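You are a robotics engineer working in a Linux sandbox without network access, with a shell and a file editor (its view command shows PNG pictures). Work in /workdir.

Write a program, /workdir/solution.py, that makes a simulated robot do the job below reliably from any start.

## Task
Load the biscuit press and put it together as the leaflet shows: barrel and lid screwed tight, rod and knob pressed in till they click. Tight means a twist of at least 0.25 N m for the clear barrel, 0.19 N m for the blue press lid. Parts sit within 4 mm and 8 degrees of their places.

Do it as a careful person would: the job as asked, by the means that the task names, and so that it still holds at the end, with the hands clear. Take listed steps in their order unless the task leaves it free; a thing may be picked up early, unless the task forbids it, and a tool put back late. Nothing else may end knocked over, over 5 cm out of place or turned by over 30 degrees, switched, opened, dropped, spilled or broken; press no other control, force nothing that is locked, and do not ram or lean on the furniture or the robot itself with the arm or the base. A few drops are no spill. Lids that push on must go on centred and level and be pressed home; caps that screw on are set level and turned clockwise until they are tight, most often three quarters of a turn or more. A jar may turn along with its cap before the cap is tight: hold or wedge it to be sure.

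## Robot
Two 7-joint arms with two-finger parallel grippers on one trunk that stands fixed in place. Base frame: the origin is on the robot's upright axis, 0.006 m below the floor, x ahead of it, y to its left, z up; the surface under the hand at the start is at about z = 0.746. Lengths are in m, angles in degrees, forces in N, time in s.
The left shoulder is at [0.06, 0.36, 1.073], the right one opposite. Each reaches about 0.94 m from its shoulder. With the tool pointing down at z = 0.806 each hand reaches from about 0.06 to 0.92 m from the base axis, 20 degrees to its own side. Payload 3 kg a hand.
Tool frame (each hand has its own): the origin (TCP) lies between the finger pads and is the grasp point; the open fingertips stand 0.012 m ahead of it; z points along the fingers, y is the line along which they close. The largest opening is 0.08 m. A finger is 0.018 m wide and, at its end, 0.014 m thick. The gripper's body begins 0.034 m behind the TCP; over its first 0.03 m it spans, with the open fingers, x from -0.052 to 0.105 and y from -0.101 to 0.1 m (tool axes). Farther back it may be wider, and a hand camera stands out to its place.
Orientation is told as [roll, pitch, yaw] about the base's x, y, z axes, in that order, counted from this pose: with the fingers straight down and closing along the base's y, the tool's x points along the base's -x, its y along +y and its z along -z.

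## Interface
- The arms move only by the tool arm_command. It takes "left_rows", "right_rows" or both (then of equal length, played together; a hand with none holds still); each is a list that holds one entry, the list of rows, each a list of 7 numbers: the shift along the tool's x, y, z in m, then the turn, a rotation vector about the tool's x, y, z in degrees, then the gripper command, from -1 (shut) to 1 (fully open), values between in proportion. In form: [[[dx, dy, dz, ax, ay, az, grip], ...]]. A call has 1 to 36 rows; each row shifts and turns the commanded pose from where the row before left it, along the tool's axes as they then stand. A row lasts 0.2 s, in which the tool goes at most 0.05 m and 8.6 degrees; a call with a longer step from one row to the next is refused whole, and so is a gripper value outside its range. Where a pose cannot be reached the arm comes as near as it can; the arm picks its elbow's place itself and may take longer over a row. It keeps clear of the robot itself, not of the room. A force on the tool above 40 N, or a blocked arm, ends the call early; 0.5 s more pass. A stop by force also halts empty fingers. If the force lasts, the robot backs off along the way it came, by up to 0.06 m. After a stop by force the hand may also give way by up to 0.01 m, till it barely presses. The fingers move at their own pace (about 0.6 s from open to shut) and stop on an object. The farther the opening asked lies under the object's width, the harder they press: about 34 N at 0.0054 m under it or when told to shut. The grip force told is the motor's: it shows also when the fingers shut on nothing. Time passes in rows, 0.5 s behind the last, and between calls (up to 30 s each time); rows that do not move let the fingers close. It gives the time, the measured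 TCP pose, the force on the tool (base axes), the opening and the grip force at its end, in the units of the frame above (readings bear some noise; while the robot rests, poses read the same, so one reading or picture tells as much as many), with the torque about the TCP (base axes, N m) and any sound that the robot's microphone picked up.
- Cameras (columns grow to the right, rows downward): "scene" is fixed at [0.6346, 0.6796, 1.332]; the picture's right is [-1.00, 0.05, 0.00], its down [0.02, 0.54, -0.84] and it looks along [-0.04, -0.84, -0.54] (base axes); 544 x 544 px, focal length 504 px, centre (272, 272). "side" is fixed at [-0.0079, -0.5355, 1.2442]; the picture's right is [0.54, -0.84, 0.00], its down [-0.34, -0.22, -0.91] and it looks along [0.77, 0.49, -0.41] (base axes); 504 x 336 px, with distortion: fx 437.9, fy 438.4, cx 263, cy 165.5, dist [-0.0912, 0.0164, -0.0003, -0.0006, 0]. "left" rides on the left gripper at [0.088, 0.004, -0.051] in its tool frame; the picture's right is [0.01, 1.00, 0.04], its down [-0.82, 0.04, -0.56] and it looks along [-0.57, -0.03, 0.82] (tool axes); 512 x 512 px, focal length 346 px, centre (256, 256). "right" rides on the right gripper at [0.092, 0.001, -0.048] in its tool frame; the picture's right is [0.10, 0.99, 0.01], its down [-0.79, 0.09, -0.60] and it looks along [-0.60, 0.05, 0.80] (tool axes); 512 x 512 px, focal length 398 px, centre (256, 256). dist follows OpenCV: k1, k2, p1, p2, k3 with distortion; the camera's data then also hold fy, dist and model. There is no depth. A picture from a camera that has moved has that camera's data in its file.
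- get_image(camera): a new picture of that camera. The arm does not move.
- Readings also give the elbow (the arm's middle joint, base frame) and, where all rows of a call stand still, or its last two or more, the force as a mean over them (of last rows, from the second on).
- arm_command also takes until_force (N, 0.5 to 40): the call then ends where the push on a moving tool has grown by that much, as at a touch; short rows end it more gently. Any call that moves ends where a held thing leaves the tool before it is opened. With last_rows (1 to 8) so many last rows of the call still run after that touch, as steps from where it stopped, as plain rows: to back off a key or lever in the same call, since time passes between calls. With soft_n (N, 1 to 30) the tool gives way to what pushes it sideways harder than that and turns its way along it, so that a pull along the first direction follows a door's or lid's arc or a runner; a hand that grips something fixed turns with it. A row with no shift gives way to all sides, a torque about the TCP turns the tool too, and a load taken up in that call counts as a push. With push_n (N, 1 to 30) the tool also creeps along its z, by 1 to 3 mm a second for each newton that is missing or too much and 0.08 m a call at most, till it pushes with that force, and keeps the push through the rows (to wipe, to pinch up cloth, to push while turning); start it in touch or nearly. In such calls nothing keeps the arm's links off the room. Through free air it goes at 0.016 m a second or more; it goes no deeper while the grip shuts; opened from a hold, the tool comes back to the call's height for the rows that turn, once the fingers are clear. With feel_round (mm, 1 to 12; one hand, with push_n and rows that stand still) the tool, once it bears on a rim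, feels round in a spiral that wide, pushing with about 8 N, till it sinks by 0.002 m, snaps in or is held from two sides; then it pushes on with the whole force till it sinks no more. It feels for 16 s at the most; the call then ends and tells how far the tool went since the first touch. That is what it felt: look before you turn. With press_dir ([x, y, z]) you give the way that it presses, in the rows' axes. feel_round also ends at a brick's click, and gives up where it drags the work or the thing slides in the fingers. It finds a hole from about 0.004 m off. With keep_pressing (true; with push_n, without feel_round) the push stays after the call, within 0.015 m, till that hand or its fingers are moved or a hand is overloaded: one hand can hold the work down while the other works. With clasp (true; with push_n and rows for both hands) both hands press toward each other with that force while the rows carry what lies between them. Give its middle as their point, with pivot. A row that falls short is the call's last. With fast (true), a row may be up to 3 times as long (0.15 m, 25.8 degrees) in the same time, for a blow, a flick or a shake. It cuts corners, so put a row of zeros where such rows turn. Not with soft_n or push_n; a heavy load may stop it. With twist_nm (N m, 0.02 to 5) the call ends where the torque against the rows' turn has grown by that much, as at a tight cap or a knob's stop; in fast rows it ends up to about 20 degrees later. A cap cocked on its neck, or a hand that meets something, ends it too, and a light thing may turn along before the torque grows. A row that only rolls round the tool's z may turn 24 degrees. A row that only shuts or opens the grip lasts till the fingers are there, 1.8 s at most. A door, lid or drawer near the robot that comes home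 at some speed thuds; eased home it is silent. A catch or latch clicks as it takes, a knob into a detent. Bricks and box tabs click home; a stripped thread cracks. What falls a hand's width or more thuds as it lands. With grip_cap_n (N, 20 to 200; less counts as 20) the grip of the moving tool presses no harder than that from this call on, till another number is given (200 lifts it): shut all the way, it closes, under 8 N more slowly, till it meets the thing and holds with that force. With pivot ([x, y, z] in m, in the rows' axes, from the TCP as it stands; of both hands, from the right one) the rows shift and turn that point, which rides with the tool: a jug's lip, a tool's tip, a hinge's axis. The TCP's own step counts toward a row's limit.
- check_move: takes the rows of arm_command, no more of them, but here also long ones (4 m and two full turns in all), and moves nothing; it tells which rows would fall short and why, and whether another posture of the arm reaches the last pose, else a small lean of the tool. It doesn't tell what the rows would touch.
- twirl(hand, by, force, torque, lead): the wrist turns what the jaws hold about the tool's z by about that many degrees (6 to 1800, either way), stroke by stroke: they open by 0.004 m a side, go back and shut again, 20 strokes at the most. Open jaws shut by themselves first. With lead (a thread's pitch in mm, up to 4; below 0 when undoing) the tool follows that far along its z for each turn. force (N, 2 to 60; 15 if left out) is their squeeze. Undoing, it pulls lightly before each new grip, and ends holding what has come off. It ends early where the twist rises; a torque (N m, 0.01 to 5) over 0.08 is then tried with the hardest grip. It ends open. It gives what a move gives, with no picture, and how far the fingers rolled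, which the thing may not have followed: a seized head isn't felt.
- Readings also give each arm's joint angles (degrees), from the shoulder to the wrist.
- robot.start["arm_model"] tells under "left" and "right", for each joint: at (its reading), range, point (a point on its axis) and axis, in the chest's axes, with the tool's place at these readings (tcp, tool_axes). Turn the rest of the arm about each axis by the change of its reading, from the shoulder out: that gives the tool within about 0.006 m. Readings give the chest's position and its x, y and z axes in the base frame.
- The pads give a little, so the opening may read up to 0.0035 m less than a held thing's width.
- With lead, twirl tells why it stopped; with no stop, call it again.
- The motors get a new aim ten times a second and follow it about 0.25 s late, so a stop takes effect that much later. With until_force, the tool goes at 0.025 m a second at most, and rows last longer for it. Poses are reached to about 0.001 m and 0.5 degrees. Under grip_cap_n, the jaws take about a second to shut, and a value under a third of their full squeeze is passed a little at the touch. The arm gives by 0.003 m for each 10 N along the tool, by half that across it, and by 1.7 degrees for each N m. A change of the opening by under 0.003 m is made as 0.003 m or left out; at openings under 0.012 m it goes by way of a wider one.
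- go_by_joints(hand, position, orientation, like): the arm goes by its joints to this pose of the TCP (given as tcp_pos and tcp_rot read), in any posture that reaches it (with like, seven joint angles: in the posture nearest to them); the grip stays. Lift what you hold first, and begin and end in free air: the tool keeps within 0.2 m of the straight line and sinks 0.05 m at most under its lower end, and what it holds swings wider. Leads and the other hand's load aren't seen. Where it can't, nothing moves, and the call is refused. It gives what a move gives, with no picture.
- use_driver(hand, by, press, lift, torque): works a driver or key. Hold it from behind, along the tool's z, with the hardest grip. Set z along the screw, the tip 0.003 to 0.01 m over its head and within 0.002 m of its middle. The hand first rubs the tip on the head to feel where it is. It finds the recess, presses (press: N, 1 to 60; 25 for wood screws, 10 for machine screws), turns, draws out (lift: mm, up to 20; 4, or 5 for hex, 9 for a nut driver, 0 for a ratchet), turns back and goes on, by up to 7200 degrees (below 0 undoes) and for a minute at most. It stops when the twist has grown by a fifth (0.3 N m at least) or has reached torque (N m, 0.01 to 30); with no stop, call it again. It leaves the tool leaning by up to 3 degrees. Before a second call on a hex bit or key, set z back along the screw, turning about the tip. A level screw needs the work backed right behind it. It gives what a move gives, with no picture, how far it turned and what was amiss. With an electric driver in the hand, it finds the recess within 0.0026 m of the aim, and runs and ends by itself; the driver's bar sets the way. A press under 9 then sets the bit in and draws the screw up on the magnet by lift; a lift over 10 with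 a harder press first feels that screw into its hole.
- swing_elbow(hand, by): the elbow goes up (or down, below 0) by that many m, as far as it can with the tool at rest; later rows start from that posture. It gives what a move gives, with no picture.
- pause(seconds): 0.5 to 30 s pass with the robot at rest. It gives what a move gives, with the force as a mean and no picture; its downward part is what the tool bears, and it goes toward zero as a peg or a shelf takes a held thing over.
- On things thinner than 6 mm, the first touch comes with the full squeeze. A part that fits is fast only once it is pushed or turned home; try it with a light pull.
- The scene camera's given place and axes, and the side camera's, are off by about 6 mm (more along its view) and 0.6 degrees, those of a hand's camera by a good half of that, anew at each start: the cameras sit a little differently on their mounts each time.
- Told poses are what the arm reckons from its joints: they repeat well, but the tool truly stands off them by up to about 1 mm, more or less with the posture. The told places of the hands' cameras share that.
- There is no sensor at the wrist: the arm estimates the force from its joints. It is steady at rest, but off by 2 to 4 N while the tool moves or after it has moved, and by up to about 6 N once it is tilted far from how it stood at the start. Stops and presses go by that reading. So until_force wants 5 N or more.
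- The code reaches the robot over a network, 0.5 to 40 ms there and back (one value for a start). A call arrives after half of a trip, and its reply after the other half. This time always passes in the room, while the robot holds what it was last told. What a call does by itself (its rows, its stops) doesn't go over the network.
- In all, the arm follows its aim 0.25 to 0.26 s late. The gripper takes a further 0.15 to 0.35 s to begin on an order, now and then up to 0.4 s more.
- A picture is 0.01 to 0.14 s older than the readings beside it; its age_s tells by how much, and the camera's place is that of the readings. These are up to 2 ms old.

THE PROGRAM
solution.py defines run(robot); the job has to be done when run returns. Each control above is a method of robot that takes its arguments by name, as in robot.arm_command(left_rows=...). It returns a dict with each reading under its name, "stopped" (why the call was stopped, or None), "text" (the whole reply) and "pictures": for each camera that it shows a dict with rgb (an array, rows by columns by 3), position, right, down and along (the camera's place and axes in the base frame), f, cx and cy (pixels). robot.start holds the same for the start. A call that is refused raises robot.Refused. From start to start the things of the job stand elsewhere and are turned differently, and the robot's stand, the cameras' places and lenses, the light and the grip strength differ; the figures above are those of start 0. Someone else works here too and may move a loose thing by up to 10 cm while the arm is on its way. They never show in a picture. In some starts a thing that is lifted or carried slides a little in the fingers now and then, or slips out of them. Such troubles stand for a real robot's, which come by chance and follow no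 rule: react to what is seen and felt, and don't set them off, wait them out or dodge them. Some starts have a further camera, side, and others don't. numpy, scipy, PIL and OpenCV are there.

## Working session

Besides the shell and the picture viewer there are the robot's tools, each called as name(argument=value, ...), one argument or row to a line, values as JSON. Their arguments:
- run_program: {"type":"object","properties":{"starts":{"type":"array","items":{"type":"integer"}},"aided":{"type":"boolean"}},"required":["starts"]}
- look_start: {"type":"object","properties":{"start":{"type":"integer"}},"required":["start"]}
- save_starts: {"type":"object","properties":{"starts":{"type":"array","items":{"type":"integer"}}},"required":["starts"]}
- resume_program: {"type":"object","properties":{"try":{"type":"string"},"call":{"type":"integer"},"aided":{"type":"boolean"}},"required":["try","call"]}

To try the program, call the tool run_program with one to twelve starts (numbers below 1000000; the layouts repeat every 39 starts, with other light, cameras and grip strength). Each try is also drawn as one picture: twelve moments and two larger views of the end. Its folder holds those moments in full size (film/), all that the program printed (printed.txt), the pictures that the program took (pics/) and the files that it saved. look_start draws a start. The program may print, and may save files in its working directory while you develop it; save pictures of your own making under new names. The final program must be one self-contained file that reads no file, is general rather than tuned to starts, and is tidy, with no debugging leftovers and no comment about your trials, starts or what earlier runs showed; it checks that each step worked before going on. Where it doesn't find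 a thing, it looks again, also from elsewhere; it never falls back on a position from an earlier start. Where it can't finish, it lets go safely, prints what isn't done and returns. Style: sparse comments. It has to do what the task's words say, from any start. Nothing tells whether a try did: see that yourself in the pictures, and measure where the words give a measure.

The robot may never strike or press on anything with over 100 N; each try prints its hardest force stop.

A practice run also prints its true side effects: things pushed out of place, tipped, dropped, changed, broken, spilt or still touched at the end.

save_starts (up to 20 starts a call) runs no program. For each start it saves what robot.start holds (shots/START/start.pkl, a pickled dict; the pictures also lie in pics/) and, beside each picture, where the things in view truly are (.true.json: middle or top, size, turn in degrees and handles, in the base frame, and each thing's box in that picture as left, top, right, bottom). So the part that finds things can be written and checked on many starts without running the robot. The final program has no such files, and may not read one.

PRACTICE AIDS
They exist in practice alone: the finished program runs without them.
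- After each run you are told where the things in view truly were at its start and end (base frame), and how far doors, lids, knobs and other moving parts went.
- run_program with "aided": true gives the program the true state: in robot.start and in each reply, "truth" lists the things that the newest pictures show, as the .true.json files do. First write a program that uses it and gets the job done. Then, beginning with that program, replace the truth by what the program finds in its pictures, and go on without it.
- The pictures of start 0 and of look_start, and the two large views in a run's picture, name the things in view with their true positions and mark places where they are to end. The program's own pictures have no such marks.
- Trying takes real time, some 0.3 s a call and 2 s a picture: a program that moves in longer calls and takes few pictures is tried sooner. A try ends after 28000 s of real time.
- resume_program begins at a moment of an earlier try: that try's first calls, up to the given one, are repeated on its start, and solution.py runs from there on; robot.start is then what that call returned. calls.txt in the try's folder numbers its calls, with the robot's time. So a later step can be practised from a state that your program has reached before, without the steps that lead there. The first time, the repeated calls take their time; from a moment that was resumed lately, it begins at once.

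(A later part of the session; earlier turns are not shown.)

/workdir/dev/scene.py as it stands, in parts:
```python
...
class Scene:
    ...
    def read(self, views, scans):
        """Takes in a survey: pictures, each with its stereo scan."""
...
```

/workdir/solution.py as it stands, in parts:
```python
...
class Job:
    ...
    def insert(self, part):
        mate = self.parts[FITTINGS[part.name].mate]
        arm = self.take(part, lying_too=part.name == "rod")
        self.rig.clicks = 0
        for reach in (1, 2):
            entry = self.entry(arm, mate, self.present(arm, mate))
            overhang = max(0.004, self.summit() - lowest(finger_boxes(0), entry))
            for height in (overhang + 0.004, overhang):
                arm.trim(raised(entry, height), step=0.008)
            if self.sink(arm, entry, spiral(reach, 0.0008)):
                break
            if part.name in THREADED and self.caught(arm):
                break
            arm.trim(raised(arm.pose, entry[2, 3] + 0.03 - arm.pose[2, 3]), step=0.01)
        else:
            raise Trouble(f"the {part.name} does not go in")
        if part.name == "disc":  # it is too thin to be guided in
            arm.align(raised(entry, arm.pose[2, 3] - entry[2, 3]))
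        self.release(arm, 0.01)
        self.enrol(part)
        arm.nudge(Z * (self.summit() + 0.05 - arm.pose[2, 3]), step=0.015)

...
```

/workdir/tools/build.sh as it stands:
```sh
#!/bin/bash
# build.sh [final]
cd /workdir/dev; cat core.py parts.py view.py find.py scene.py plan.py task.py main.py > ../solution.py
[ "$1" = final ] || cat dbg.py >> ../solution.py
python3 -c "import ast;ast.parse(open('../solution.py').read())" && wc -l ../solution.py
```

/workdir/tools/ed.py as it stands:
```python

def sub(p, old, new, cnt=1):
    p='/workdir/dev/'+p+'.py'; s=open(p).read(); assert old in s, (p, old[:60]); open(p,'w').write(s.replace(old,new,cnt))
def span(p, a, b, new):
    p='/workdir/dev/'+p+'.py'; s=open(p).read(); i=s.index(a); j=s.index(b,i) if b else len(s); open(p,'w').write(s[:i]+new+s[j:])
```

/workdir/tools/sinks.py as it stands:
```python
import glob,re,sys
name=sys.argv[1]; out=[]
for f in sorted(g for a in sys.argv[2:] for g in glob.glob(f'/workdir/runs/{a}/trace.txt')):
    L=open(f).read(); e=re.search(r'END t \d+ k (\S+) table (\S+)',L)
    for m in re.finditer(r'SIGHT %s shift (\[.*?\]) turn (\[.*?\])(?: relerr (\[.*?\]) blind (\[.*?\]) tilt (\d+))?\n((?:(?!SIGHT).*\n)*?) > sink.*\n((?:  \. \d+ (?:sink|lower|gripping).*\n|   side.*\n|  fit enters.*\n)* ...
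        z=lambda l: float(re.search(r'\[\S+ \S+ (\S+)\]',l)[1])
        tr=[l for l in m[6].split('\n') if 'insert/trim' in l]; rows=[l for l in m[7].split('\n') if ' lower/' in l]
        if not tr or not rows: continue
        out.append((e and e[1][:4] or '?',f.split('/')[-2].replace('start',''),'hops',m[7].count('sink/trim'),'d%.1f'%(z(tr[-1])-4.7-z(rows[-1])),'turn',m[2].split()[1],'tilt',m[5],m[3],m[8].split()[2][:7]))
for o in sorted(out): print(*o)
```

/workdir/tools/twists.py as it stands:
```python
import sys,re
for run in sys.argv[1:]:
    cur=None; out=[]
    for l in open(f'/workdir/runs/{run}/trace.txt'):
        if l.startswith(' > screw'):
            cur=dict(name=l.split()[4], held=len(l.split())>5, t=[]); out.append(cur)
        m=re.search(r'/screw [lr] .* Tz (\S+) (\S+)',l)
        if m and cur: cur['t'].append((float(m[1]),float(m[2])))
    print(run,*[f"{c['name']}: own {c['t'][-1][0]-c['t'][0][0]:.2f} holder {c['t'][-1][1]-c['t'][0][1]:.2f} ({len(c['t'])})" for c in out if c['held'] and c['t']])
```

```bash
cd /workdir && python3 tools/twists.py $(ls runs | grep ^103_) && for r in runs/103_*; do echo -n "$(basename $r) snaps $(grep -c "snap" $r/trace.txt) crack $(grep -c crack $r/trace.txt) thud $(grep -c thud $r/trace.txt) perched $(grep -c perched $r/trace.txt) "; grep TRYON $r/trace.txt | tr '\n' ' '; echo; done; grep -h FAILED runs/103_start{233,237,240,232,238}/trace.txt | cut -c1-260
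```

```text
103_start231 barrel: own 0.65 holder -0.75 (4) lid: own 0.97 holder -0.65 (33)
103_start232 barrel: own 0.60 holder -0.48 (11) lid: own 1.37 holder -0.93 (62)
103_start233 barrel: own 0.80 holder -0.62 (6) lid: own 0.98 holder -0.39 (32)
103_start234 barrel: own 0.76 holder -0.66 (5) lid: own 0.43 holder -0.73 (32)
103_start235 barrel: own 0.98 holder -0.66 (6) lid: own 0.64 holder -0.57 (29)
103_start236 barrel: own 0.61 holder -0.56 (8) lid: own 0.71 holder -0.60 (44)
103_start237 barrel: own 0.31 holder -0.52 (14) lid: own 0.80 holder -0.75 (37)
103_start238 barrel: own 0.83 holder -1.03 (12) lid: own 1.35 holder -0.86 (36)
103_start239 barrel: own 0.87 holder -0.59 (6) lid: own 0.40 holder -0.37 (38)
103_start240 barrel: own 0.66 holder -0.84 (5) lid: own 0.39 holder -0.62 (29)
103_start241 barrel: own 0.82 holder -0.56 (12) lid: own 1.02 holder -0.85 (42)
103_start231 snaps 2 crack 0 thud 0 perched 0   TRYON 4.2 calls 30 
103_start232 snaps 2 crack 0 thud 0 perched 0   TRYON 10.2 calls 30 
103_start233 snaps 2 crack 0 thud 0 perched 0   TRYON 4.3 calls 30 
103_start234 snaps 2 crack 0 thud 0 perched 0   TRYON 10.8 calls 32 
103_start235 snaps 2 crack 0 thud 0 perched 0   TRYON 11.1 calls 30 
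103_start236 snaps 2 crack 0 thud 0 perched 0   TRYON 10.1 calls 65 
103_start237 snaps 2 crack 0 thud 0 perched 0   TRYON 3.8 calls 30 
103_start238 snaps 2 crack 0 thud 0 perched 0   TRYON 10.7 calls 40 
103_start239 snaps 2 crack 0 thud 0 perched 0   TRYON 10.0 calls 45 
103_start240 snaps 2 crack 0 thud 0 perched 0   TRYON 10.4 calls 40   TRYON 10.5 calls 30   TRYON 10.3 calls 30 
103_start241 snaps 2 crack 0 thud 0 perched 0   TRYON 10.5 calls 30 
FAILED 261 screw in the barrel Trouble('the fingers missed the lid') ['fit_barrel', 'try_lid', 'take', 'pick']
FAILED 570 screw in the barrel Trouble('the barrel does not go in') ['fit_barrel', 'add', 'put_in', 'insert']
FAILED 234 screw in the barrel Slipped('the barrel slipped out of the fingers') ['fit_barrel', 'try_lid', 'take', 'pick', 'nudge', 'move', 'follow', 'check_load']
FAILED 380 screw in the barrel Trouble('the lid is not where it was seen') ['fit_barrel', 'try_lid', 'take', 'pick', 'locate']
FAILED 621 screw in the barrel Slipped('the barrel slipped out of the fingers') ['fit_barrel', 'add', 'put_in', 'insert', 'take', 'rearrange', 'set_down', 'go', 'travel', 'follow', 'check_load']
FAILED 873 screw in the barrel Slipped('the barrel slipped out of the fingers') ['fit_barrel', 'add', 'put_in', 'insert', 'take', 'rearrange', 'set_down', 'go', 'travel', 'follow', 'check_load']
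FAILED 1237 screw in the barrel Slipped('the barrel slipped out of the fingers') ['fit_barrel', 'tighten_barrel', 'move', 'follow', 'check_load']
FAILED 151 stand the foot Trouble('the foot is not where it was put') ['stand_foot', 'calibrate']
FAILED 130 stand the foot Slipped('the foot slipped out of the fingers') ['stand_foot', 'set_down', 'go', 'travel', 'follow', 'check_load']
FAILED 373 screw in the barrel Slipped('the barrel slipped out of the fingers') ['fit_barrel', 'try_lid', 'set_down', 'go', 'travel', 'follow', 'check_load']
```

```bash
cd /workdir && echo 233 && awk '/^  \. 25[0-9] |^  \. 26[0-1] |fit locate lid/' runs/103_start233/trace.txt | head -14 | cut -c1-200; echo 237; awk '/> sink/{n++} n>=2' runs/103_start237/trace.txt | awk '/FAILED/{exit} {print}' | grep -E "SIGHT|> sink|lower/trim|fit sight" | cut -c1-120 | awk 'NR%3==1 || /SIGHT|sink /' | head -40; grep -E "SIGHT barrel" runs/103_start237/trace.txt | cut -c1-160; python3 tools/sinks.py barrel '103*' | cut -c1-220
```

```text
233
  . 250 go/travel l 18 360 [710.9 58.5 815.1] [-43 1 -45] F [3 -2 -1] Tz -0.37 -0.13 oz 1099.1 w 80.0 0.0  [13 67 4 52 33 86 -39]
  . 253 locate/circle_round l 6 363 [711.2 58.7 814.8] [1 43 46] F [4 -2 -2] Tz -0.48 -0.02 oz 1099.1 w 80.0 0.0  
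  fit locate lid [252, 255] moved [0.5 1.6 -1.5] rot 0.0 err [0.4 -0.5 -1.2] tilt 0 grow -0.6% score 0.33 0.24
  fit locate lid [252, 255] moved [0.1 1.4 -0.3] rot 0.0 err [0.0 -0.7 0.0] tilt 0 grow -0.5% score 0.83 0.84
  . 256 go/travel l 2 365 [676.4 23.4 789.0] [0 43 46] F [1 -0 -0] Tz -0.2 -0.14 oz 1099.1 w 67.8 0.1  [24 64 -7 63 45 81 46]
  . 257 reach/trim l 7 367 [677.3 22.7 759.2] [-0 43 45] F [2 -3 -0] Tz -0.19 -0.12 oz 1099.1 w 67.8 0.0  
  . 258 grip/jaws l 1 368 [677.3 22.8 759.2] [-0 43 44] F [2 -1 0] Tz -0.18 -0.12 oz 1099.1 w 56.0 0.0  
  . 259 grip/jaws l 1 369 [677.3 22.8 759.2] [-0 43 44] F [2 -1 0] Tz -0.19 -0.12 oz 1099.1 w 0.0 27.4  
  . 260 pick/jaws l 1 371 [677.3 22.8 759.2] [-0 43 44] F [2 -1 0] Tz -0.18 -0.12 oz 1099.1 w 68.5 0.0  
  . 261 take/pick l 1 372 [677.2 23.0 791.1] [-0 43 44] F [2 -2 -0] Tz -0.54 -0.07 oz 1099.1 w 68.5 0.0  
  fit locate lid [399, 402] moved [1.0 -0.8 -0.9] rot 0.0 err [-0.2 -1.4 -0.6] tilt 0 grow 0.8% score 0.33 0.22
  fit locate lid [399, 402] moved [0.9 -0.1 -0.1] rot 0.0 err [-0.4 -0.7 0.3] tilt 0 grow -0.5% score 0.84 0.85
  fit locate lid [776, 779] moved [2.9 -4.6 1.3] rot 0.0 err [2.8 -4.8 1.6] tilt 0 grow 1.4% score 0.29 0.21
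  fit locate lid [776, 779] moved [-0.0 0.7 -0.1] rot 0.0 err [-0.1 0.4 0.3] tilt 0 grow -0.0% score 0.80 0.76
237
 > sink 369 right  
  . 381 lower/trim r 7 553 [422.2 -37.4 849.5] [0 0 75] F [1 0 1] Tz -0.05 0.14 w 49.0 27.3 !! {'stopped': 'stopped in r
  . 396 lower/trim r 7 567 [422.4 -39.2 849.4] [0 0 75] F [1 1 1] Tz 0.08 0.05 w 49.0 27.3 !! {'stopped': 'stopped in ro
  . 411 lower/trim r 6 580 [423.5 -37.0 849.1] [-0 -0 75] F [1 1 1] Tz 0.04 -0.06 w 49.0 27.2 !! {'stopped': 'stopped in
  SIGHT barrel shift [0.0 0.0 0.2] turn [0.0 -0.0 -0.0] relerr [-1.2 -1.4 0.5] blind [-1.2 -1.4 0.3] tilt 1
 > sink 439 right  
  . 446 lower/trim r 6 619 [423.7 -36.2 849.3] [-0 -0 75] F [1 1 2] Tz -0.11 0.11 w 49.0 26.8 !! {'stopped': 'stopped in
  . 461 lower/trim r 7 632 [424.0 -35.4 849.2] [-0 0 75] F [2 1 2] Tz -0.11 0.18 w 49.0 27.1 !! {'stopped': 'stopped in 
  . 476 lower/trim r 6 646 [422.5 -35.0 849.3] [0 0 75] F [1 2 0] Tz 0.0 0.02 w 49.0 26.9 !! {'stopped': 'stopped in row
  . 491 lower/trim r 6 660 [421.7 -35.8 849.0] [-0 -0 75] F [0 0 1] Tz 0.08 -0.08 w 49.0 27.0 !! {'stopped': 'stopped in
  . 506 lower/trim r 6 673 [423.2 -37.2 849.0] [-0 -0 75] F [0 -0 2] Tz -0.02 0.07 w 49.0 27.3 !! {'stopped': 'stopped i
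  . 521 lower/trim r 6 687 [425.5 -36.0 848.8] [0 0 75] F [0 0 0] Tz 0.03 0.27 w 49.0 27.0 !! {'stopped': 'stopped in ro
  . 536 lower/trim r 6 701 [423.2 -34.3 849.2] [0 0 75] F [1 1 2] Tz 0.03 0.28 w 49.0 26.7 !! {'stopped': 'stopped in ro
  . 551 lower/trim r 6 715 [425.5 -36.9 848.5] [-0 0 75] F [1 0 1] Tz 0.01 0.15 w 49.0 27.3 !! {'stopped': 'stopped in r
  . 569 lower/trim r 5 734 [425.6 -34.3 849.1] [-0 0 75] F [0 1 2] Tz 0.11 0.06 w 49.0 26.9  
  SIGHT barrel shift [-0.5 0.2 -0.0] turn [0.0 -0.0 0.0] relerr [-1.3 -1.1 0.6] blind [-0.9 -1.3 0.6] tilt 0
  SIGHT barrel shift [0.0 0.0 0.2] turn [0.0 -0.0 -0.0] relerr [-1.2 -1.4 0.5] blind [-1.2 -1.4 0.3] tilt 1
  SIGHT barrel shift [-0.5 0.4 0.2] turn [-0.0 0.0 -0.0] relerr [-1.3 -1.5 0.3] blind [-0.7 -1.9 0.1] tilt 0
0.92 103_233 hops 1 d3.8 turn 0.0 tilt 0 [0.2 -0.1 -0.3] release
0.93 103_239 hops 2 d3.7 turn 0.0 tilt 0 [-0.8 0.4 0.1] release
0.95 103_231 hops 1 d3.2 turn -0.0 tilt 0 [0.4 -1.3 0.4] release
0.95 103_236 hops 9 d0.1 turn -0.0 tilt 1 [-2.7 -0.4 -0.5] go/trav
0.95 103_236 hops 10 d3.2 turn 0.0 tilt 0 [-3.8 -0.7 -0.5] release
0.99 103_240 hops 1 d3.4 turn 0.0 tilt 0 [-0.8 -1.1 0.5] release
1.00 103_232 hops 2 d0.6 turn 0.0 tilt 0 [0.6 0.4 0.6] land/tr
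1.01 103_237 hops 4 d2.3 turn 0.0 tilt 0 [-1.3 -1.5 0.3] release
1.01 103_237 hops 9 d-1.0 turn -0.0 tilt 0 [-1.3 -1.1 0.6] go/trav
1.01 103_237 hops 25 d-0.7 turn -0.0 tilt 1 [-1.2 -1.4 0.5] go/trav
1.02 103_234 hops 2 d3.7 turn -0.0 tilt 1 [-0.3 0.0 -0.4] release
1.03 103_238 hops 2 d2.6 turn 0.0 tilt 0 [-1.2 0.2 -0.8] release
1.03 103_241 hops 1 d2.5 turn 0.0 tilt 1 [-0.1 0.5 0.7] release
1.05 103_235 hops 1 d4.1 turn -0.0 tilt 0 [-0.6 0.8 -0.6] release
```

```bash
cd /workdir && python3 - <<'E'
exec(open('tools/ed.py').read())
sub('task','for reach in (1, 2):','for reach in (1, 3):')
E
bash tools/build.sh final && python3 - <<'E'
import ast,re,collections
src=open('/workdir/solution.py').read(); t=ast.parse(src)
words=collections.Counter(re.findall(r'[A-Za-z_]\w*',src))
for n in ast.walk(t):
    if isinstance(n,(ast.FunctionDef,ast.ClassDef)) and words[n.name]<2: print('unused def',n.name)
    if isinstance(n,ast.FunctionDef):
        loads={x.id for x in ast.walk(n) if isinstance(x,ast.Name) and isinstance(x.ctx,ast.Load)}
        st={x.id for x in ast.walk(n) if isinstance(x,ast.Name) and isinstance(x.ctx,ast.Store)}|{a.arg for a in n.args.args}
        u=st-loads-{'_','self'}
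        if u: print(n.name,u)
for n in t.body:
    if isinstance(n,ast.Assign):
        for x in ast.walk(n.targets[0]):
            if isinstance(x,ast.Name) and words[x.id]<2: print('unused const',x.id)
E
cat dev/scene.py dev/plan.py
```

```text
2187 ../solution.py
unused def run
def distance(points, to):
    return cKDTree(to).query(points)[0] if len(to) else np.full(len(points), 9.0)


def confirmed(clouds, distinct):
    """The points, thinned out, that show in two scans or lie on a wide surface that differs from the table."""
    cloud = np.concatenate(clouds)
    cloud = cloud[(cloud[:, 0] > 0.2) & (cloud[:, 0] < 1.2) & (np.abs(cloud[:, 1]) < 0.85) & (cloud[:, 2] > 0.0075)]
    size = np.where(cloud[:, 2:] > 0.11, 0.01, 0.005)
    cloud = np.unique(np.round(cloud / size) * size, axis=0)
    distinct = np.unique(np.round(distinct / 0.01) * 0.01, axis=0)
    witnesses = sum(distance(cloud, own) < 0.005 + 0.03 * cloud[:, 2] for own in clouds)
    return cloud[(witnesses > 1) | (cKDTree(distinct).query_ball_point(cloud, 0.025, return_length=True) > 16)]


def without_specks(cloud):
    cells = tuple(np.round(cloud[:, :2] / 0.005 + [0, 175]).astype(int).T)
    ground = np.zeros((250, 350), bool)
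    ground[cells] = True
    ground = ndimage.binary_opening(ndimage.binary_closing(ground, np.ones((2, 2))), np.ones((4, 4)))
    crowd = cKDTree(cloud).query_ball_point(cloud, 0.04, return_length=True)
    return cloud[np.where(cloud[:, 2] > 0.11, crowd > 12, ndimage.binary_dilation(ground)[cells])]


def front_edge(views, level):
    """The inward normal and the offset of the table's front edge, a long straight step up in brightness."""
    points = square(100, 0.004) * [0.6, 1, 1] + [0.36, 0, level]
    steps = count = 0
    for view in views:
        seen = view.sees(points - X * 0.005) & view.sees(points + X * 0.005)
        outer, inner = (sample(view.hues, view.project(points + X * side))[:, 2] for side in (-0.005, 0.005))
        steps, count = steps + seen * np.clip(inner - outer, -0.3, 0.3), count + seen
    found = []
    for normal in circle(np.arange(-35, 35, 0.5)):
        votes, bounds = np.histogram(points @ normal, 100, (0.1, 0.58), weights=steps / (count + 0.5))
        found.append((votes.max(), normal, bounds[votes.argmax() + 1]))
    return max(found, key=lambda item: item[0])[1:]


class Scene:
    """What is known of the table and of the things on it."""

    CELLS = np.stack(np.meshgrid(np.arange(0.2, 1, 0.008), np.arange(-0.72, 0.72, 0.008), [0]), -1).reshape(-1, 3)
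    PLAINEST_FIRST = "lid dough disc piston knob collar foot handle rod barrel".split()

    def __init__(self):
        self.parts = {name: Part(name, **shape) for name, shape in SHAPES.items()}
        self.press = []
        self.table = None
        self.edge = X, 0
        self.clutter = self.bare = np.zeros((0, 3))  # heights count from the table
        self.mistakes = collections.defaultdict(list)
        self.handled = set()
        self.looks = collections.defaultdict(lambda: 0.3)  # how well each part showed at first
        self.disc_place = np.zeros(2)  # at first, on the block that also holds the rod
        self.backdrop = []  # the first survey's pictures, with the parts blanked

    @property
    def level(self):
        return self.table or TABLE

    def inset(self, points):
        """How far the points lie behind the table's front edge."""
        return points @ self.edge[0] - self.edge[1]

    def set_table(self, level):
        self.table = level
        for part in self.placed():
            if part not in self.press:
                part.pose[2, 3] = self.resting(part, part.pose)[2, 3]

    def placed(self):
        return [part for part in self.parts.values() if part.pose is not None]

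    def marks(self):
        """The parts of the press that show well enough to find it by."""
        return [part for part in self.press if part.name not in ("disc", "barrel", "dough")] or self.press

    def resting(self, part, pose):
        return shift(Z * (self.table + mm(part.stand) - part.surface(pose)[:, 2].min())) @ pose

    def obstacles(self, skip=()):
        points = self.clutter + Z * self.level
        for part in skip:
            if part.stand:  # the block that it stands on is flat, whatever the scan's noise says
                away = np.linalg.norm(points[:, :2] - part.centre[:2], axis=1) > 0.075
                points = points[away | (points[:, 2] > self.table + 0.045)]
        return np.concatenate([points, *[part.surface() for part in self.placed() if part not in skip]])

    def read(self, views, scans):
        """Takes in a survey: pictures, each with its stereo scan."""
        first = self.table is None
        if first:
            self.table = np.median([level for level, _ in scans])
        eyes = [view.position for view in views]
        clouds = [eye + (points - eye) * (eye[2] - self.table) / (eye[2] - level) - Z * self.table
                  for eye, (level, points) in zip(eyes, scans)]
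        distinct = [cloud[~view.shows_table(cloud + Z * self.table)] for view, cloud in zip(views, clouds)]
        self.clutter = confirmed(clouds, np.concatenate(distinct))
        cells = self.CELLS + Z * self.table
        self.bare = sum(view.sees(cells) * (view.shows_table(cells) - 0.3) for view in views) > 0
        self.edge = front_edge(views, self.table)
        self.bare &= self.inset(cells) > 0.02
        if first:
            self.gauge(views)
        else:
            self.update(views)
        self.clutter = without_specks(self.clutter)

    def gauge(self, views):
        """Finds the parts for the first time; the plainest ones give the scale and the table's height."""
        gauges = []
        for name in self.PLAINEST_FIRST:
            part = self.parts[name]
            if not self.spot(part, views):
                continue
            growth = self.sharpen(part, views, 0.006, 0.05)
            if len(gauges) < 4:
                height = self.resting(part, part.pose)[2, 3] - self.table
                gauges.append([Part.scale * growth, part.centre[2] - growth * height])
                Part.scale, self.table = np.median(gauges, 0)
            self.set_table(self.table)
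            self.discount(part)
            self.looks[part] = max(0.22, self.presence(part, part.pose, views))
            if part.name == "disc":
                self.disc_place = part.centre[:2]
        self.backdrop = views
        for view, part in itertools.product(views, self.placed()):
            view.blank(part.centre + 1.3 * (part.surface() - part.centre))

    def update(self, views):
        """Searches for the parts that are no longer where they were."""
        if self.press:
            self.follow_press(views)
        loose = [part for part in map(self.parts.get, self.PLAINEST_FIRST) if part not in self.press]
        lost = [part for part in loose if part.pose is None or self.doubts(part, part.pose)
                or self.presence(part, part.pose, views) < 0.7 * self.looks[part]]
        for part in self.placed():
            if part not in lost:
                self.discount(part)
        for part in lost:
            before = part.pose
            found = self.spot(part, views, lost)
            if found:
                self.sharpen(part, views)
                self.discount(part)
            if part.name == "barrel" and found and not part.lying and before is not None and abs(before[2, 2]) > 0.9:
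                part.pose[:3, :3] = turn(X * 180 * (before[2, 2] < 0))[:3, :3]
            elif part.name == "barrel":
                part.reversible = True

    def follow_press(self, views):
        marks = [part for part in self.marks() if part.name in ("foot", "lid")]
        offsets = square(7, 0.0025)
        found = []
        for tile in square(3, 0.035):
            scores = agreement([(part, shift(tile) @ part.pose) for part in marks], views, offsets)
            found.append((scores.max(), tile + offsets[scores.argmax()]))
        score, offset = max(found, key=lambda item: item[0])
        if score < 0.15:
            raise Trouble("the press is not to be seen")
        for part in self.press:
            part.pose = shift(offset) @ part.pose

    def doubts(self, part, pose):
        return sum(np.linalg.norm(pose[:2, 3] - wrong[:2]) < 0.012 for wrong in self.mistakes[part])

    def presence(self, part, pose, views):
        """How well the views show the part at about that pose."""
        found = [np.max(match(part, pose, view, square(3, 0.0015), self.press), 1)
                 for view in views if view.sees(pose[:3, 3])]
        return sum(score * sight for score, sight in found) / (0.5 + sum(sight for _, sight in found))

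    def sharpen(self, part, views, rise=0, growth=0):
        near = [view for view in views if view.sees(part.centre)] or views
        freedom = 0.01, 0.01, rise, 0, 0, 8 * part.directed, growth
        part.pose, result = fit_either_way(part, near, freedom, (0.002, 0.25))
        return 1 + result.growth

    def discount(self, part):
        """Takes the points that belong to the part out of the clutter."""
        shell = part.bulk() - Z * self.table
        heights, top = self.clutter[:, 2], shell[:, 2].max()
        own = distance(self.clutter[:, :2], shell[:, :2]) < 0.012 + 0.15 * np.minimum(heights, top)
        own &= (heights > 0.032 * bool(part.stand)) & (heights < 1.3 * top + 0.02)
        self.clutter = self.clutter[~own]

    def rod_likelihood(self, pose, views):
        """The polished rod mirrors what is round it, but when it stands its tip and shoulder shine."""
        rod = self.parts["rod"]
        spots = apply(pose, mm(rod.tubes[:, 3:]) * Z)
        glints = [sample(view.glints, view.project(spots)).mean() for view in views if view.sees(spots).all()]
        gleam = np.clip(7 * sum(glints) / (len(glints) + 0.5), 0.3, 1.3) if pose[2, 2] > 0.9 else 0.8
        in_block = rod.stand and abs(np.linalg.norm(pose[:2, 3] - self.disc_place) - mm(73)) < 0.02
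        return 2 * gleam if in_block else gleam

    def spot(self, part, views, lost=()):
        """Gives the part its likeliest place, or none; returns whether there is one."""
        nowhere = 0.13, part.stand, None
        _, part.stand, part.pose = max(nowhere, *self.candidates(part, views, lost), key=lambda item: item[0])
        return part.pose is not None

    def candidates(self, part, views, lost):
        """Scores, stand heights and poses from a search for the part: first as it usually rests, then on any face."""
        moved = part.pose is not None and self.presence(part, part.pose, views) < 0.17
        taken = np.concatenate([np.zeros((0, 2)), *[other.bulk()[:, :2] for other in self.placed()
                                                    if other not in (part, *lost, *self.press[1:])]])
        flat, heights = self.CELLS[:, :2], self.clutter[:, 2]
        vacant = distance(flat, taken) > 0.008
        solid = without_specks(self.clutter)
        cluttered = distance(flat, solid[:, :2]) < 0.004
        vacant &= distance(flat, solid[solid[:, 2] > 0.14, :2]) > 0.06

        def weight(pose):
            """How likely the place is: near the last one, and with bare table round it."""
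            near = np.linalg.norm(flat - pose[:2, 3], axis=1) < 0.09
            ring = np.abs(distance(flat[near], part.surface(pose)[:, :2]) - 0.026) < 0.008
            crowded = cluttered[near][ring].sum() / max(1, ring.sum())
            apart = 0 if part.pose is None else np.linalg.norm(pose[:2, 3] - part.centre[:2])
            likely = np.interp(apart, [0.11, 0.4], [1, 0.7]) * (1 if part.stand else 1 - 0.8 * crowded)
            likely *= 0.5 ** (min(distance(pose[None, :2, 3], taken)[0], self.inset(pose[:3, 3])) < 0.008)
            return likely * (self.rod_likelihood(pose, views) if part.name == "rod" else 1)

        found = [(0, part.stand, None)]
        usual, *others = part.faces()
        for face, part.stand in [(usual, part.stand), *[(face, 0) for face in [usual] * bool(part.stand) + others]]:
            rests = [self.resting(part, rest) for rest in face]
            top = part.surface(rests[0])[:, 2].max() - self.table
            where = vacant.copy()
            if len(rests) > 1 and part.colour is not BLACK:  # plain black gives no depth
                fitting = (heights > 0.8 * top - 0.008) & (heights < top + 0.02)
                where &= distance(flat, self.clutter[fitting, :2]) < max(part.length / 2, 0.035)
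            if moved:
                where |= vacant & (np.linalg.norm(flat - part.centre[:2], axis=1) < 0.15)
            prior = 1 if face is usual else 0.9
            scored = [(prior * score * weight(pose), pose)
                      for score, pose in search(part, views, rests, self.CELLS[where], self.press)]
            for score, pose in sorted(scored, key=lambda item: -item[0])[:60]:
                if moved or part in self.handled:  # what looked like the part before it moved is something else
                    score -= 0.8 * weight(pose) * max(0, self.presence(part, pose, self.backdrop) - 0.05)
                found.append((score * 0.6 ** (0 if moved else self.doubts(part, pose)), part.stand, pose))
            if not lost and max(item[0] for item in found) > 0.22:
                break
        return found

    def free_spots(self, wish, skip=(), apart=0.17):
        """Bare places on the table, the best first: roomy, near the wished place, and away from anything tall."""
        things = self.obstacles(skip) - Z * self.table
        flat = self.CELLS[:, :2]
        room = distance(flat, np.concatenate([things[things[:, 2] > 0.008, :2], flat[~self.bare]]))
        cost = (np.linalg.norm(flat - wish, axis=1) + 4 * (0.07 - room).clip(0)
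                + 2 * (0.13 - distance(flat, things[things[:, 2] > 0.04, :2])).clip(0)
                + 2 * (0.22 - distance(flat, things[things[:, 2] > 0.11, :2])).clip(0)
                + 4 * (apart - distance(flat, [part.centre[:2] for part in self.press if part not in skip])).clip(0))
        cost[room < 0.042] = np.inf
        while np.isfinite(cost.min()):
            best = self.CELLS[cost.argmin()]
            yield best
            cost[np.linalg.norm(self.CELLS - best, axis=1) < 0.04] = np.inf


# Opposite corners of boxes round the hand (tool frame) and round its camera (from the lens).
BODY = np.array([[[-21, -104, -100], [21, 104, -34]], [[-53, -16, -80], [0, 16, -43]], [[0, -12, -102], [90, 12, -62]],
                 [[-25, -100, -145], [25, 100, -100]], [[-50, -50, -290], [50, 50, -97]]]) / 1000
CAMERA = np.array([[[-15, -17, -35], [5, 17, 6]], [[5, -17, -35], [22, 17, -4]]]) / 1000
AMPLE = 0.025
# Places of the camera over the table (x, and y on the arm's own side) and how far it leans ahead.
STATIONS = (0.45, 0.36, 52), (0.6, 0.38, 22), (0.6, 0.13, 22), (0.45, 0.1, 52), (0.38, 0.13, 12), (0.38, 0.38, 12)
PARKING = 0.36, 0.43, 12


def body_boxes(arm):
    return np.concatenate([BODY, CAMERA + arm.eye])


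def hand_points(arm):
    grids = [np.meshgrid(*[np.linspace(a, b, int((b - a) / 0.02) + 2) for a, b in zip(low, high)])
             for low, high in np.concatenate([finger_boxes(arm.width), body_boxes(arm)])]
    return apply(arm.pose, np.concatenate([np.stack(grid, -1).reshape(-1, 3) for grid in grids]))


def lowest(boxes, tool):
    return (boxes * tool[2, :3]).min(1).sum(1).min() + tool[2, 3]


class Planner:
    """Picks poses and paths that the arms reach and that keep them off the things on the table."""

    def __init__(self, scene):
        self.scene = scene

    def room(self, arm, tools, width, skip=(), alone=False, stretch=0.0006):
        """The clearance and the posture at each tool pose; the clearance is negative where the hand cannot be."""
        tools = np.reshape(tools, (-1, 4, 4))
        joints, miss = arm.chain.solve(tools)
        points = self.scene.obstacles([*skip, *arm.load])
        if not alone:
            points = np.concatenate([points, hand_points(arm.other)])
        boxes = np.concatenate([finger_boxes(width), body_boxes(arm)])
        spare = np.where(np.arange(len(boxes)) < 4, 0.0015, 0.005)
        middles, halves = boxes.mean(1), np.diff(boxes, axis=1)[:, 0] / 2
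        _, links, axes = arm.chain.forward(joints)
        wrist, elbow = links[:, 5], links[:, 3]
        bulge = wrist - 0.075 * arm.sign * axes[:, 5]  # the wrist's housing stands out to one side
        forearm = np.concatenate([np.linspace(wrist, elbow, 8), np.linspace(bulge, elbow, 8), [(wrist + bulge) / 2]])
        result = cKDTree(points).query(forearm, distance_upper_bound=0.1)[0].min(0) - 0.07
        result = np.where(miss < stretch, np.minimum(result, AMPLE), -1)
        for part, grip in arm.load.items():
            bottom = (part.surface(grip) @ tools[:, 2, :3].T).min(0) + tools[:, 2, 3]
            result = np.minimum(result, bottom - self.scene.level + 0.004)
        for i in np.flatnonzero(result > 0):
            local = (points - tools[i, :3, 3]) @ tools[i, :3, :3]
            local = local[(np.abs(local - [0.03, 0, -0.1]) < [0.115, 0.13, 0.22]).all(1)]
            gaps = np.linalg.norm((np.abs(local[:, None] - middles) - halves).clip(0), axis=2) - spare
            result[i] = min(gaps.min(initial=result[i]), lowest(body_boxes(arm), tools[i]) - self.scene.level - 0.004,
                            *[part.gaps(local, grip).min(initial=1) for part, grip in arm.load.items()])
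        return result, joints

    def rank(self, options, width, skip=(), alone=False):
        """The feasible options (cost, arm, poses), best first, weighing their cost against clearance and strain."""
        ranked = []
        for arm in {option[1] for option in options}:
            own = [option for option in options if option[1] is arm]
            rooms, joints = self.room(arm, [poses for _, _, poses in own], width, skip, alone)
            strains = (np.abs(joints[:, 4:] - [0, 95, -45]) - [45, 75, 125]).clip(0) @ [0.3, 1.5, 0.5]
            rooms, strains = rooms.reshape(len(own), -1).min(1), strains.reshape(len(own), -1).max(1)
            for (cost, _, poses), room, strain in zip(own, rooms, strains):
                if room > 0:
                    turning = np.linalg.norm(between(arm.pose, poses[0])[1])
                    crossing = max(0, -arm.sign * poses[0][1, 3])
                    ranked.append((cost + strain + 0.3 / (room + 0.003) + 0.03 * turning + 100 * crossing, arm, poses))
        if not ranked:
            raise Cramped("there is no room for the hand")
        return [option[1:] for option in sorted(ranked, key=lambda option: option[0])]

    def go(self, options, width, skip=(), alone=False):
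        """Travels to the first pose of the best option that there is a way to; empty fingers take that width."""
        for arm, poses in self.rank(options, width, skip, alone)[:12]:
            with contextlib.suppress(Cramped):
                self.travel(arm, poses[0], None if arm.load else width)
                return arm, poses
        raise Cramped("there is no free way for the hand")

    def route(self, arm, goal, height, straight, inward):
        """A path by way of that height, maybe drawn in. The hand turns as its joints would, so it never winds up."""
        start = arm.pose
        ends = [raised(pose, max(0, height - pose[2, 3])) for pose in (start, goal)]
        outward = [(pose[:3, 3] - arm.chain.points[1]) * [1, 1, 0] for pose in ends]
        drawn = [shift(-unit(way) * np.clip(np.linalg.norm(way) - 0.55, 0, inward)) @ pose
                 for way, pose in zip(outward, ends)]
        joints, miss = arm.chain.solve(drawn + ends)
        reached = np.where((miss < 0.002)[:, None, None], drawn + ends, arm.chain.forward(joints)[0])
        count = 7 if np.linalg.norm(between(start, goal)[1]) > 15 else 2
        stops = arm.chain.forward(np.linspace(*joints[:2], count))[0]
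        stops[[0, -1]] = reached[:2]
        if straight:
            stops[:, :3, 3] = np.linspace(stops[0, :3, 3], stops[-1, :3, 3], count)
        first = [reached[2], reached[2]] if height > start[2, 3] else []
        last = [reached[3], reached[3]] if height > goal[2, 3] else []
        stops = stops if inward else stops[1:-1]
        return subdivide(start, [*first, *stops, *last, goal], 0.02 if arm.load else 0.04, 8.4)

    def travel(self, arm, goal, opening=None):
        """Moves through free air, as low as is safe."""
        if opening is not None:
            arm.opening = min(opening, OPEN)
        if abs(arm.reading("joint angles")[4]) > 145:
            self.unwind(arm)
        way = goal[:3, 3] - arm.pose[:3, 3]
        if arm.load and way[2] > 0.04 and np.hypot(*way[:2]) > 0.16:  # a load is carried low and lifted late
            with contextlib.suppress(Cramped):
                self.travel(arm, shift(-0.12 * unit(way * [1, 1, 0]) + Z * (0.005 - way[2])) @ goal)
        width = max(arm.width, arm.opening)
        best = (-1, None)
        low, top = sorted((arm.pose[2, 3], goal[2, 3]))
        heights = [0, *np.arange(low + 0.06, top - 0.03, 0.07)[:2], *(top + np.array([0, 0.04, 0.09, 0.15, 0.22, 0.3]))]
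        for straight, inward, height in itertools.product((True, False), (0, 0.15), heights):
            path = self.route(arm, goal, height, straight, inward)
            rooms = self.room(arm, [arm.pose, *subdivide(arm.pose, path, 0.014, 8.5)], width, stretch=0.008)[0]
            wanted = min(0.024 if arm.load else 0.015, 0.8 * rooms[0], 0.8 * rooms[-1])
            first = np.argmax(rooms > 0)
            best = max(best, (rooms[min(first, 3):].min(), path), key=lambda item: item[0])
            if best[0] >= max(wanted, 1e-6 if rooms[0] > 0 else 0.005):
                break
        if best[0] <= 0:
            if self.sidestep(arm, width):
                return self.travel(arm, goal)
            raise Cramped("there is no free way for the hand")
        arm.aim = arm.pose
        if not arm.follow(best[1]):
            kind = Trouble if "force" in str(arm.rig.reply["stopped"]) else Cramped
            raise kind(f"the {arm.side} arm stopped on its way")

    def unwind(self, arm):
        """Rights a wrist that has flipped over, high above the table: it bends the other way and rolls back."""
        for _ in range(30):
            if arm.pose[2, 3] < TABLE + 0.28:
                arm.trim(raised(arm.pose, 0.04))
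        flipped = arm.reading("joint angles")
        bent, righted = ([*flipped[:4], roll, 35, flipped[6]] for roll in (flipped[4], 0))
        arm.move(*arm.chain.forward(np.vstack([np.linspace(flipped, bent, 12), np.linspace(bent, righted, 24)]))[0])

    def sidestep(self, arm, width):
        """Gets the hand out from under what keeps it from rising; returns whether it did."""
        ways = np.vstack([np.zeros(3), 0.04 * circle(np.arange(0, 360, 30))])
        paths = [shift(way * min(1, i / 4) + Z * 0.01 * max(0, i - 4)) @ arm.pose for way in ways for i in range(1, 20)]
        rooms = self.room(arm, paths, width, stretch=0.008)[0].reshape(len(ways), -1).min(1)
        return rooms[0] < 0.002 and rooms.max() > 0.005 and arm.trim(shift(ways[rooms.argmax()]) @ arm.pose, step=0.01)

    def station(self, arm, x, y, lean):
        """The tool pose that puts the camera high over a place on the arm's side, leaning ahead."""
        tool = tool_pose((0, 0, 0), 0, arm.pitch - lean)
        return shift([x, y * arm.sign, TABLE + 0.425] - tool[:3, :3] @ arm.eye) @ tool

    def watch(self, arm, point, bearing):
        """Puts the camera where it sees the point from the side, from about that bearing."""
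        things = self.scene.obstacles([*self.scene.press, *arm.other.load])
        options = []
        for swing, reach, slope in itertools.product(range(-24, 25, 12), (0.215, 0.245, 0.28, 0.32), (13, 20, 26, 33)):
            eye = point + reach * (circle(bearing + swing) + Z * np.tan(np.radians(slope)))
            tool = tool_pose((0, 0, 0), bearing + swing + 180, slope + arm.pitch - 85)
            hidden = distance(np.linspace(point, eye, 20)[6:], things).min() < 0.025
            cost = abs(swing) + 300 * reach + 2 * abs(slope - 26) + 60 * hidden
            options.append((cost, arm, [shift(eye - tool[:3, :3] @ arm.eye) @ tool]))
        self.go(options, OPEN)

    def park(self, arm):
        goal = self.station(arm, *PARKING)
        if np.linalg.norm(between(arm.pose, goal)[0]) > 0.03:
            self.travel(arm, goal)
        arm.relax()
```

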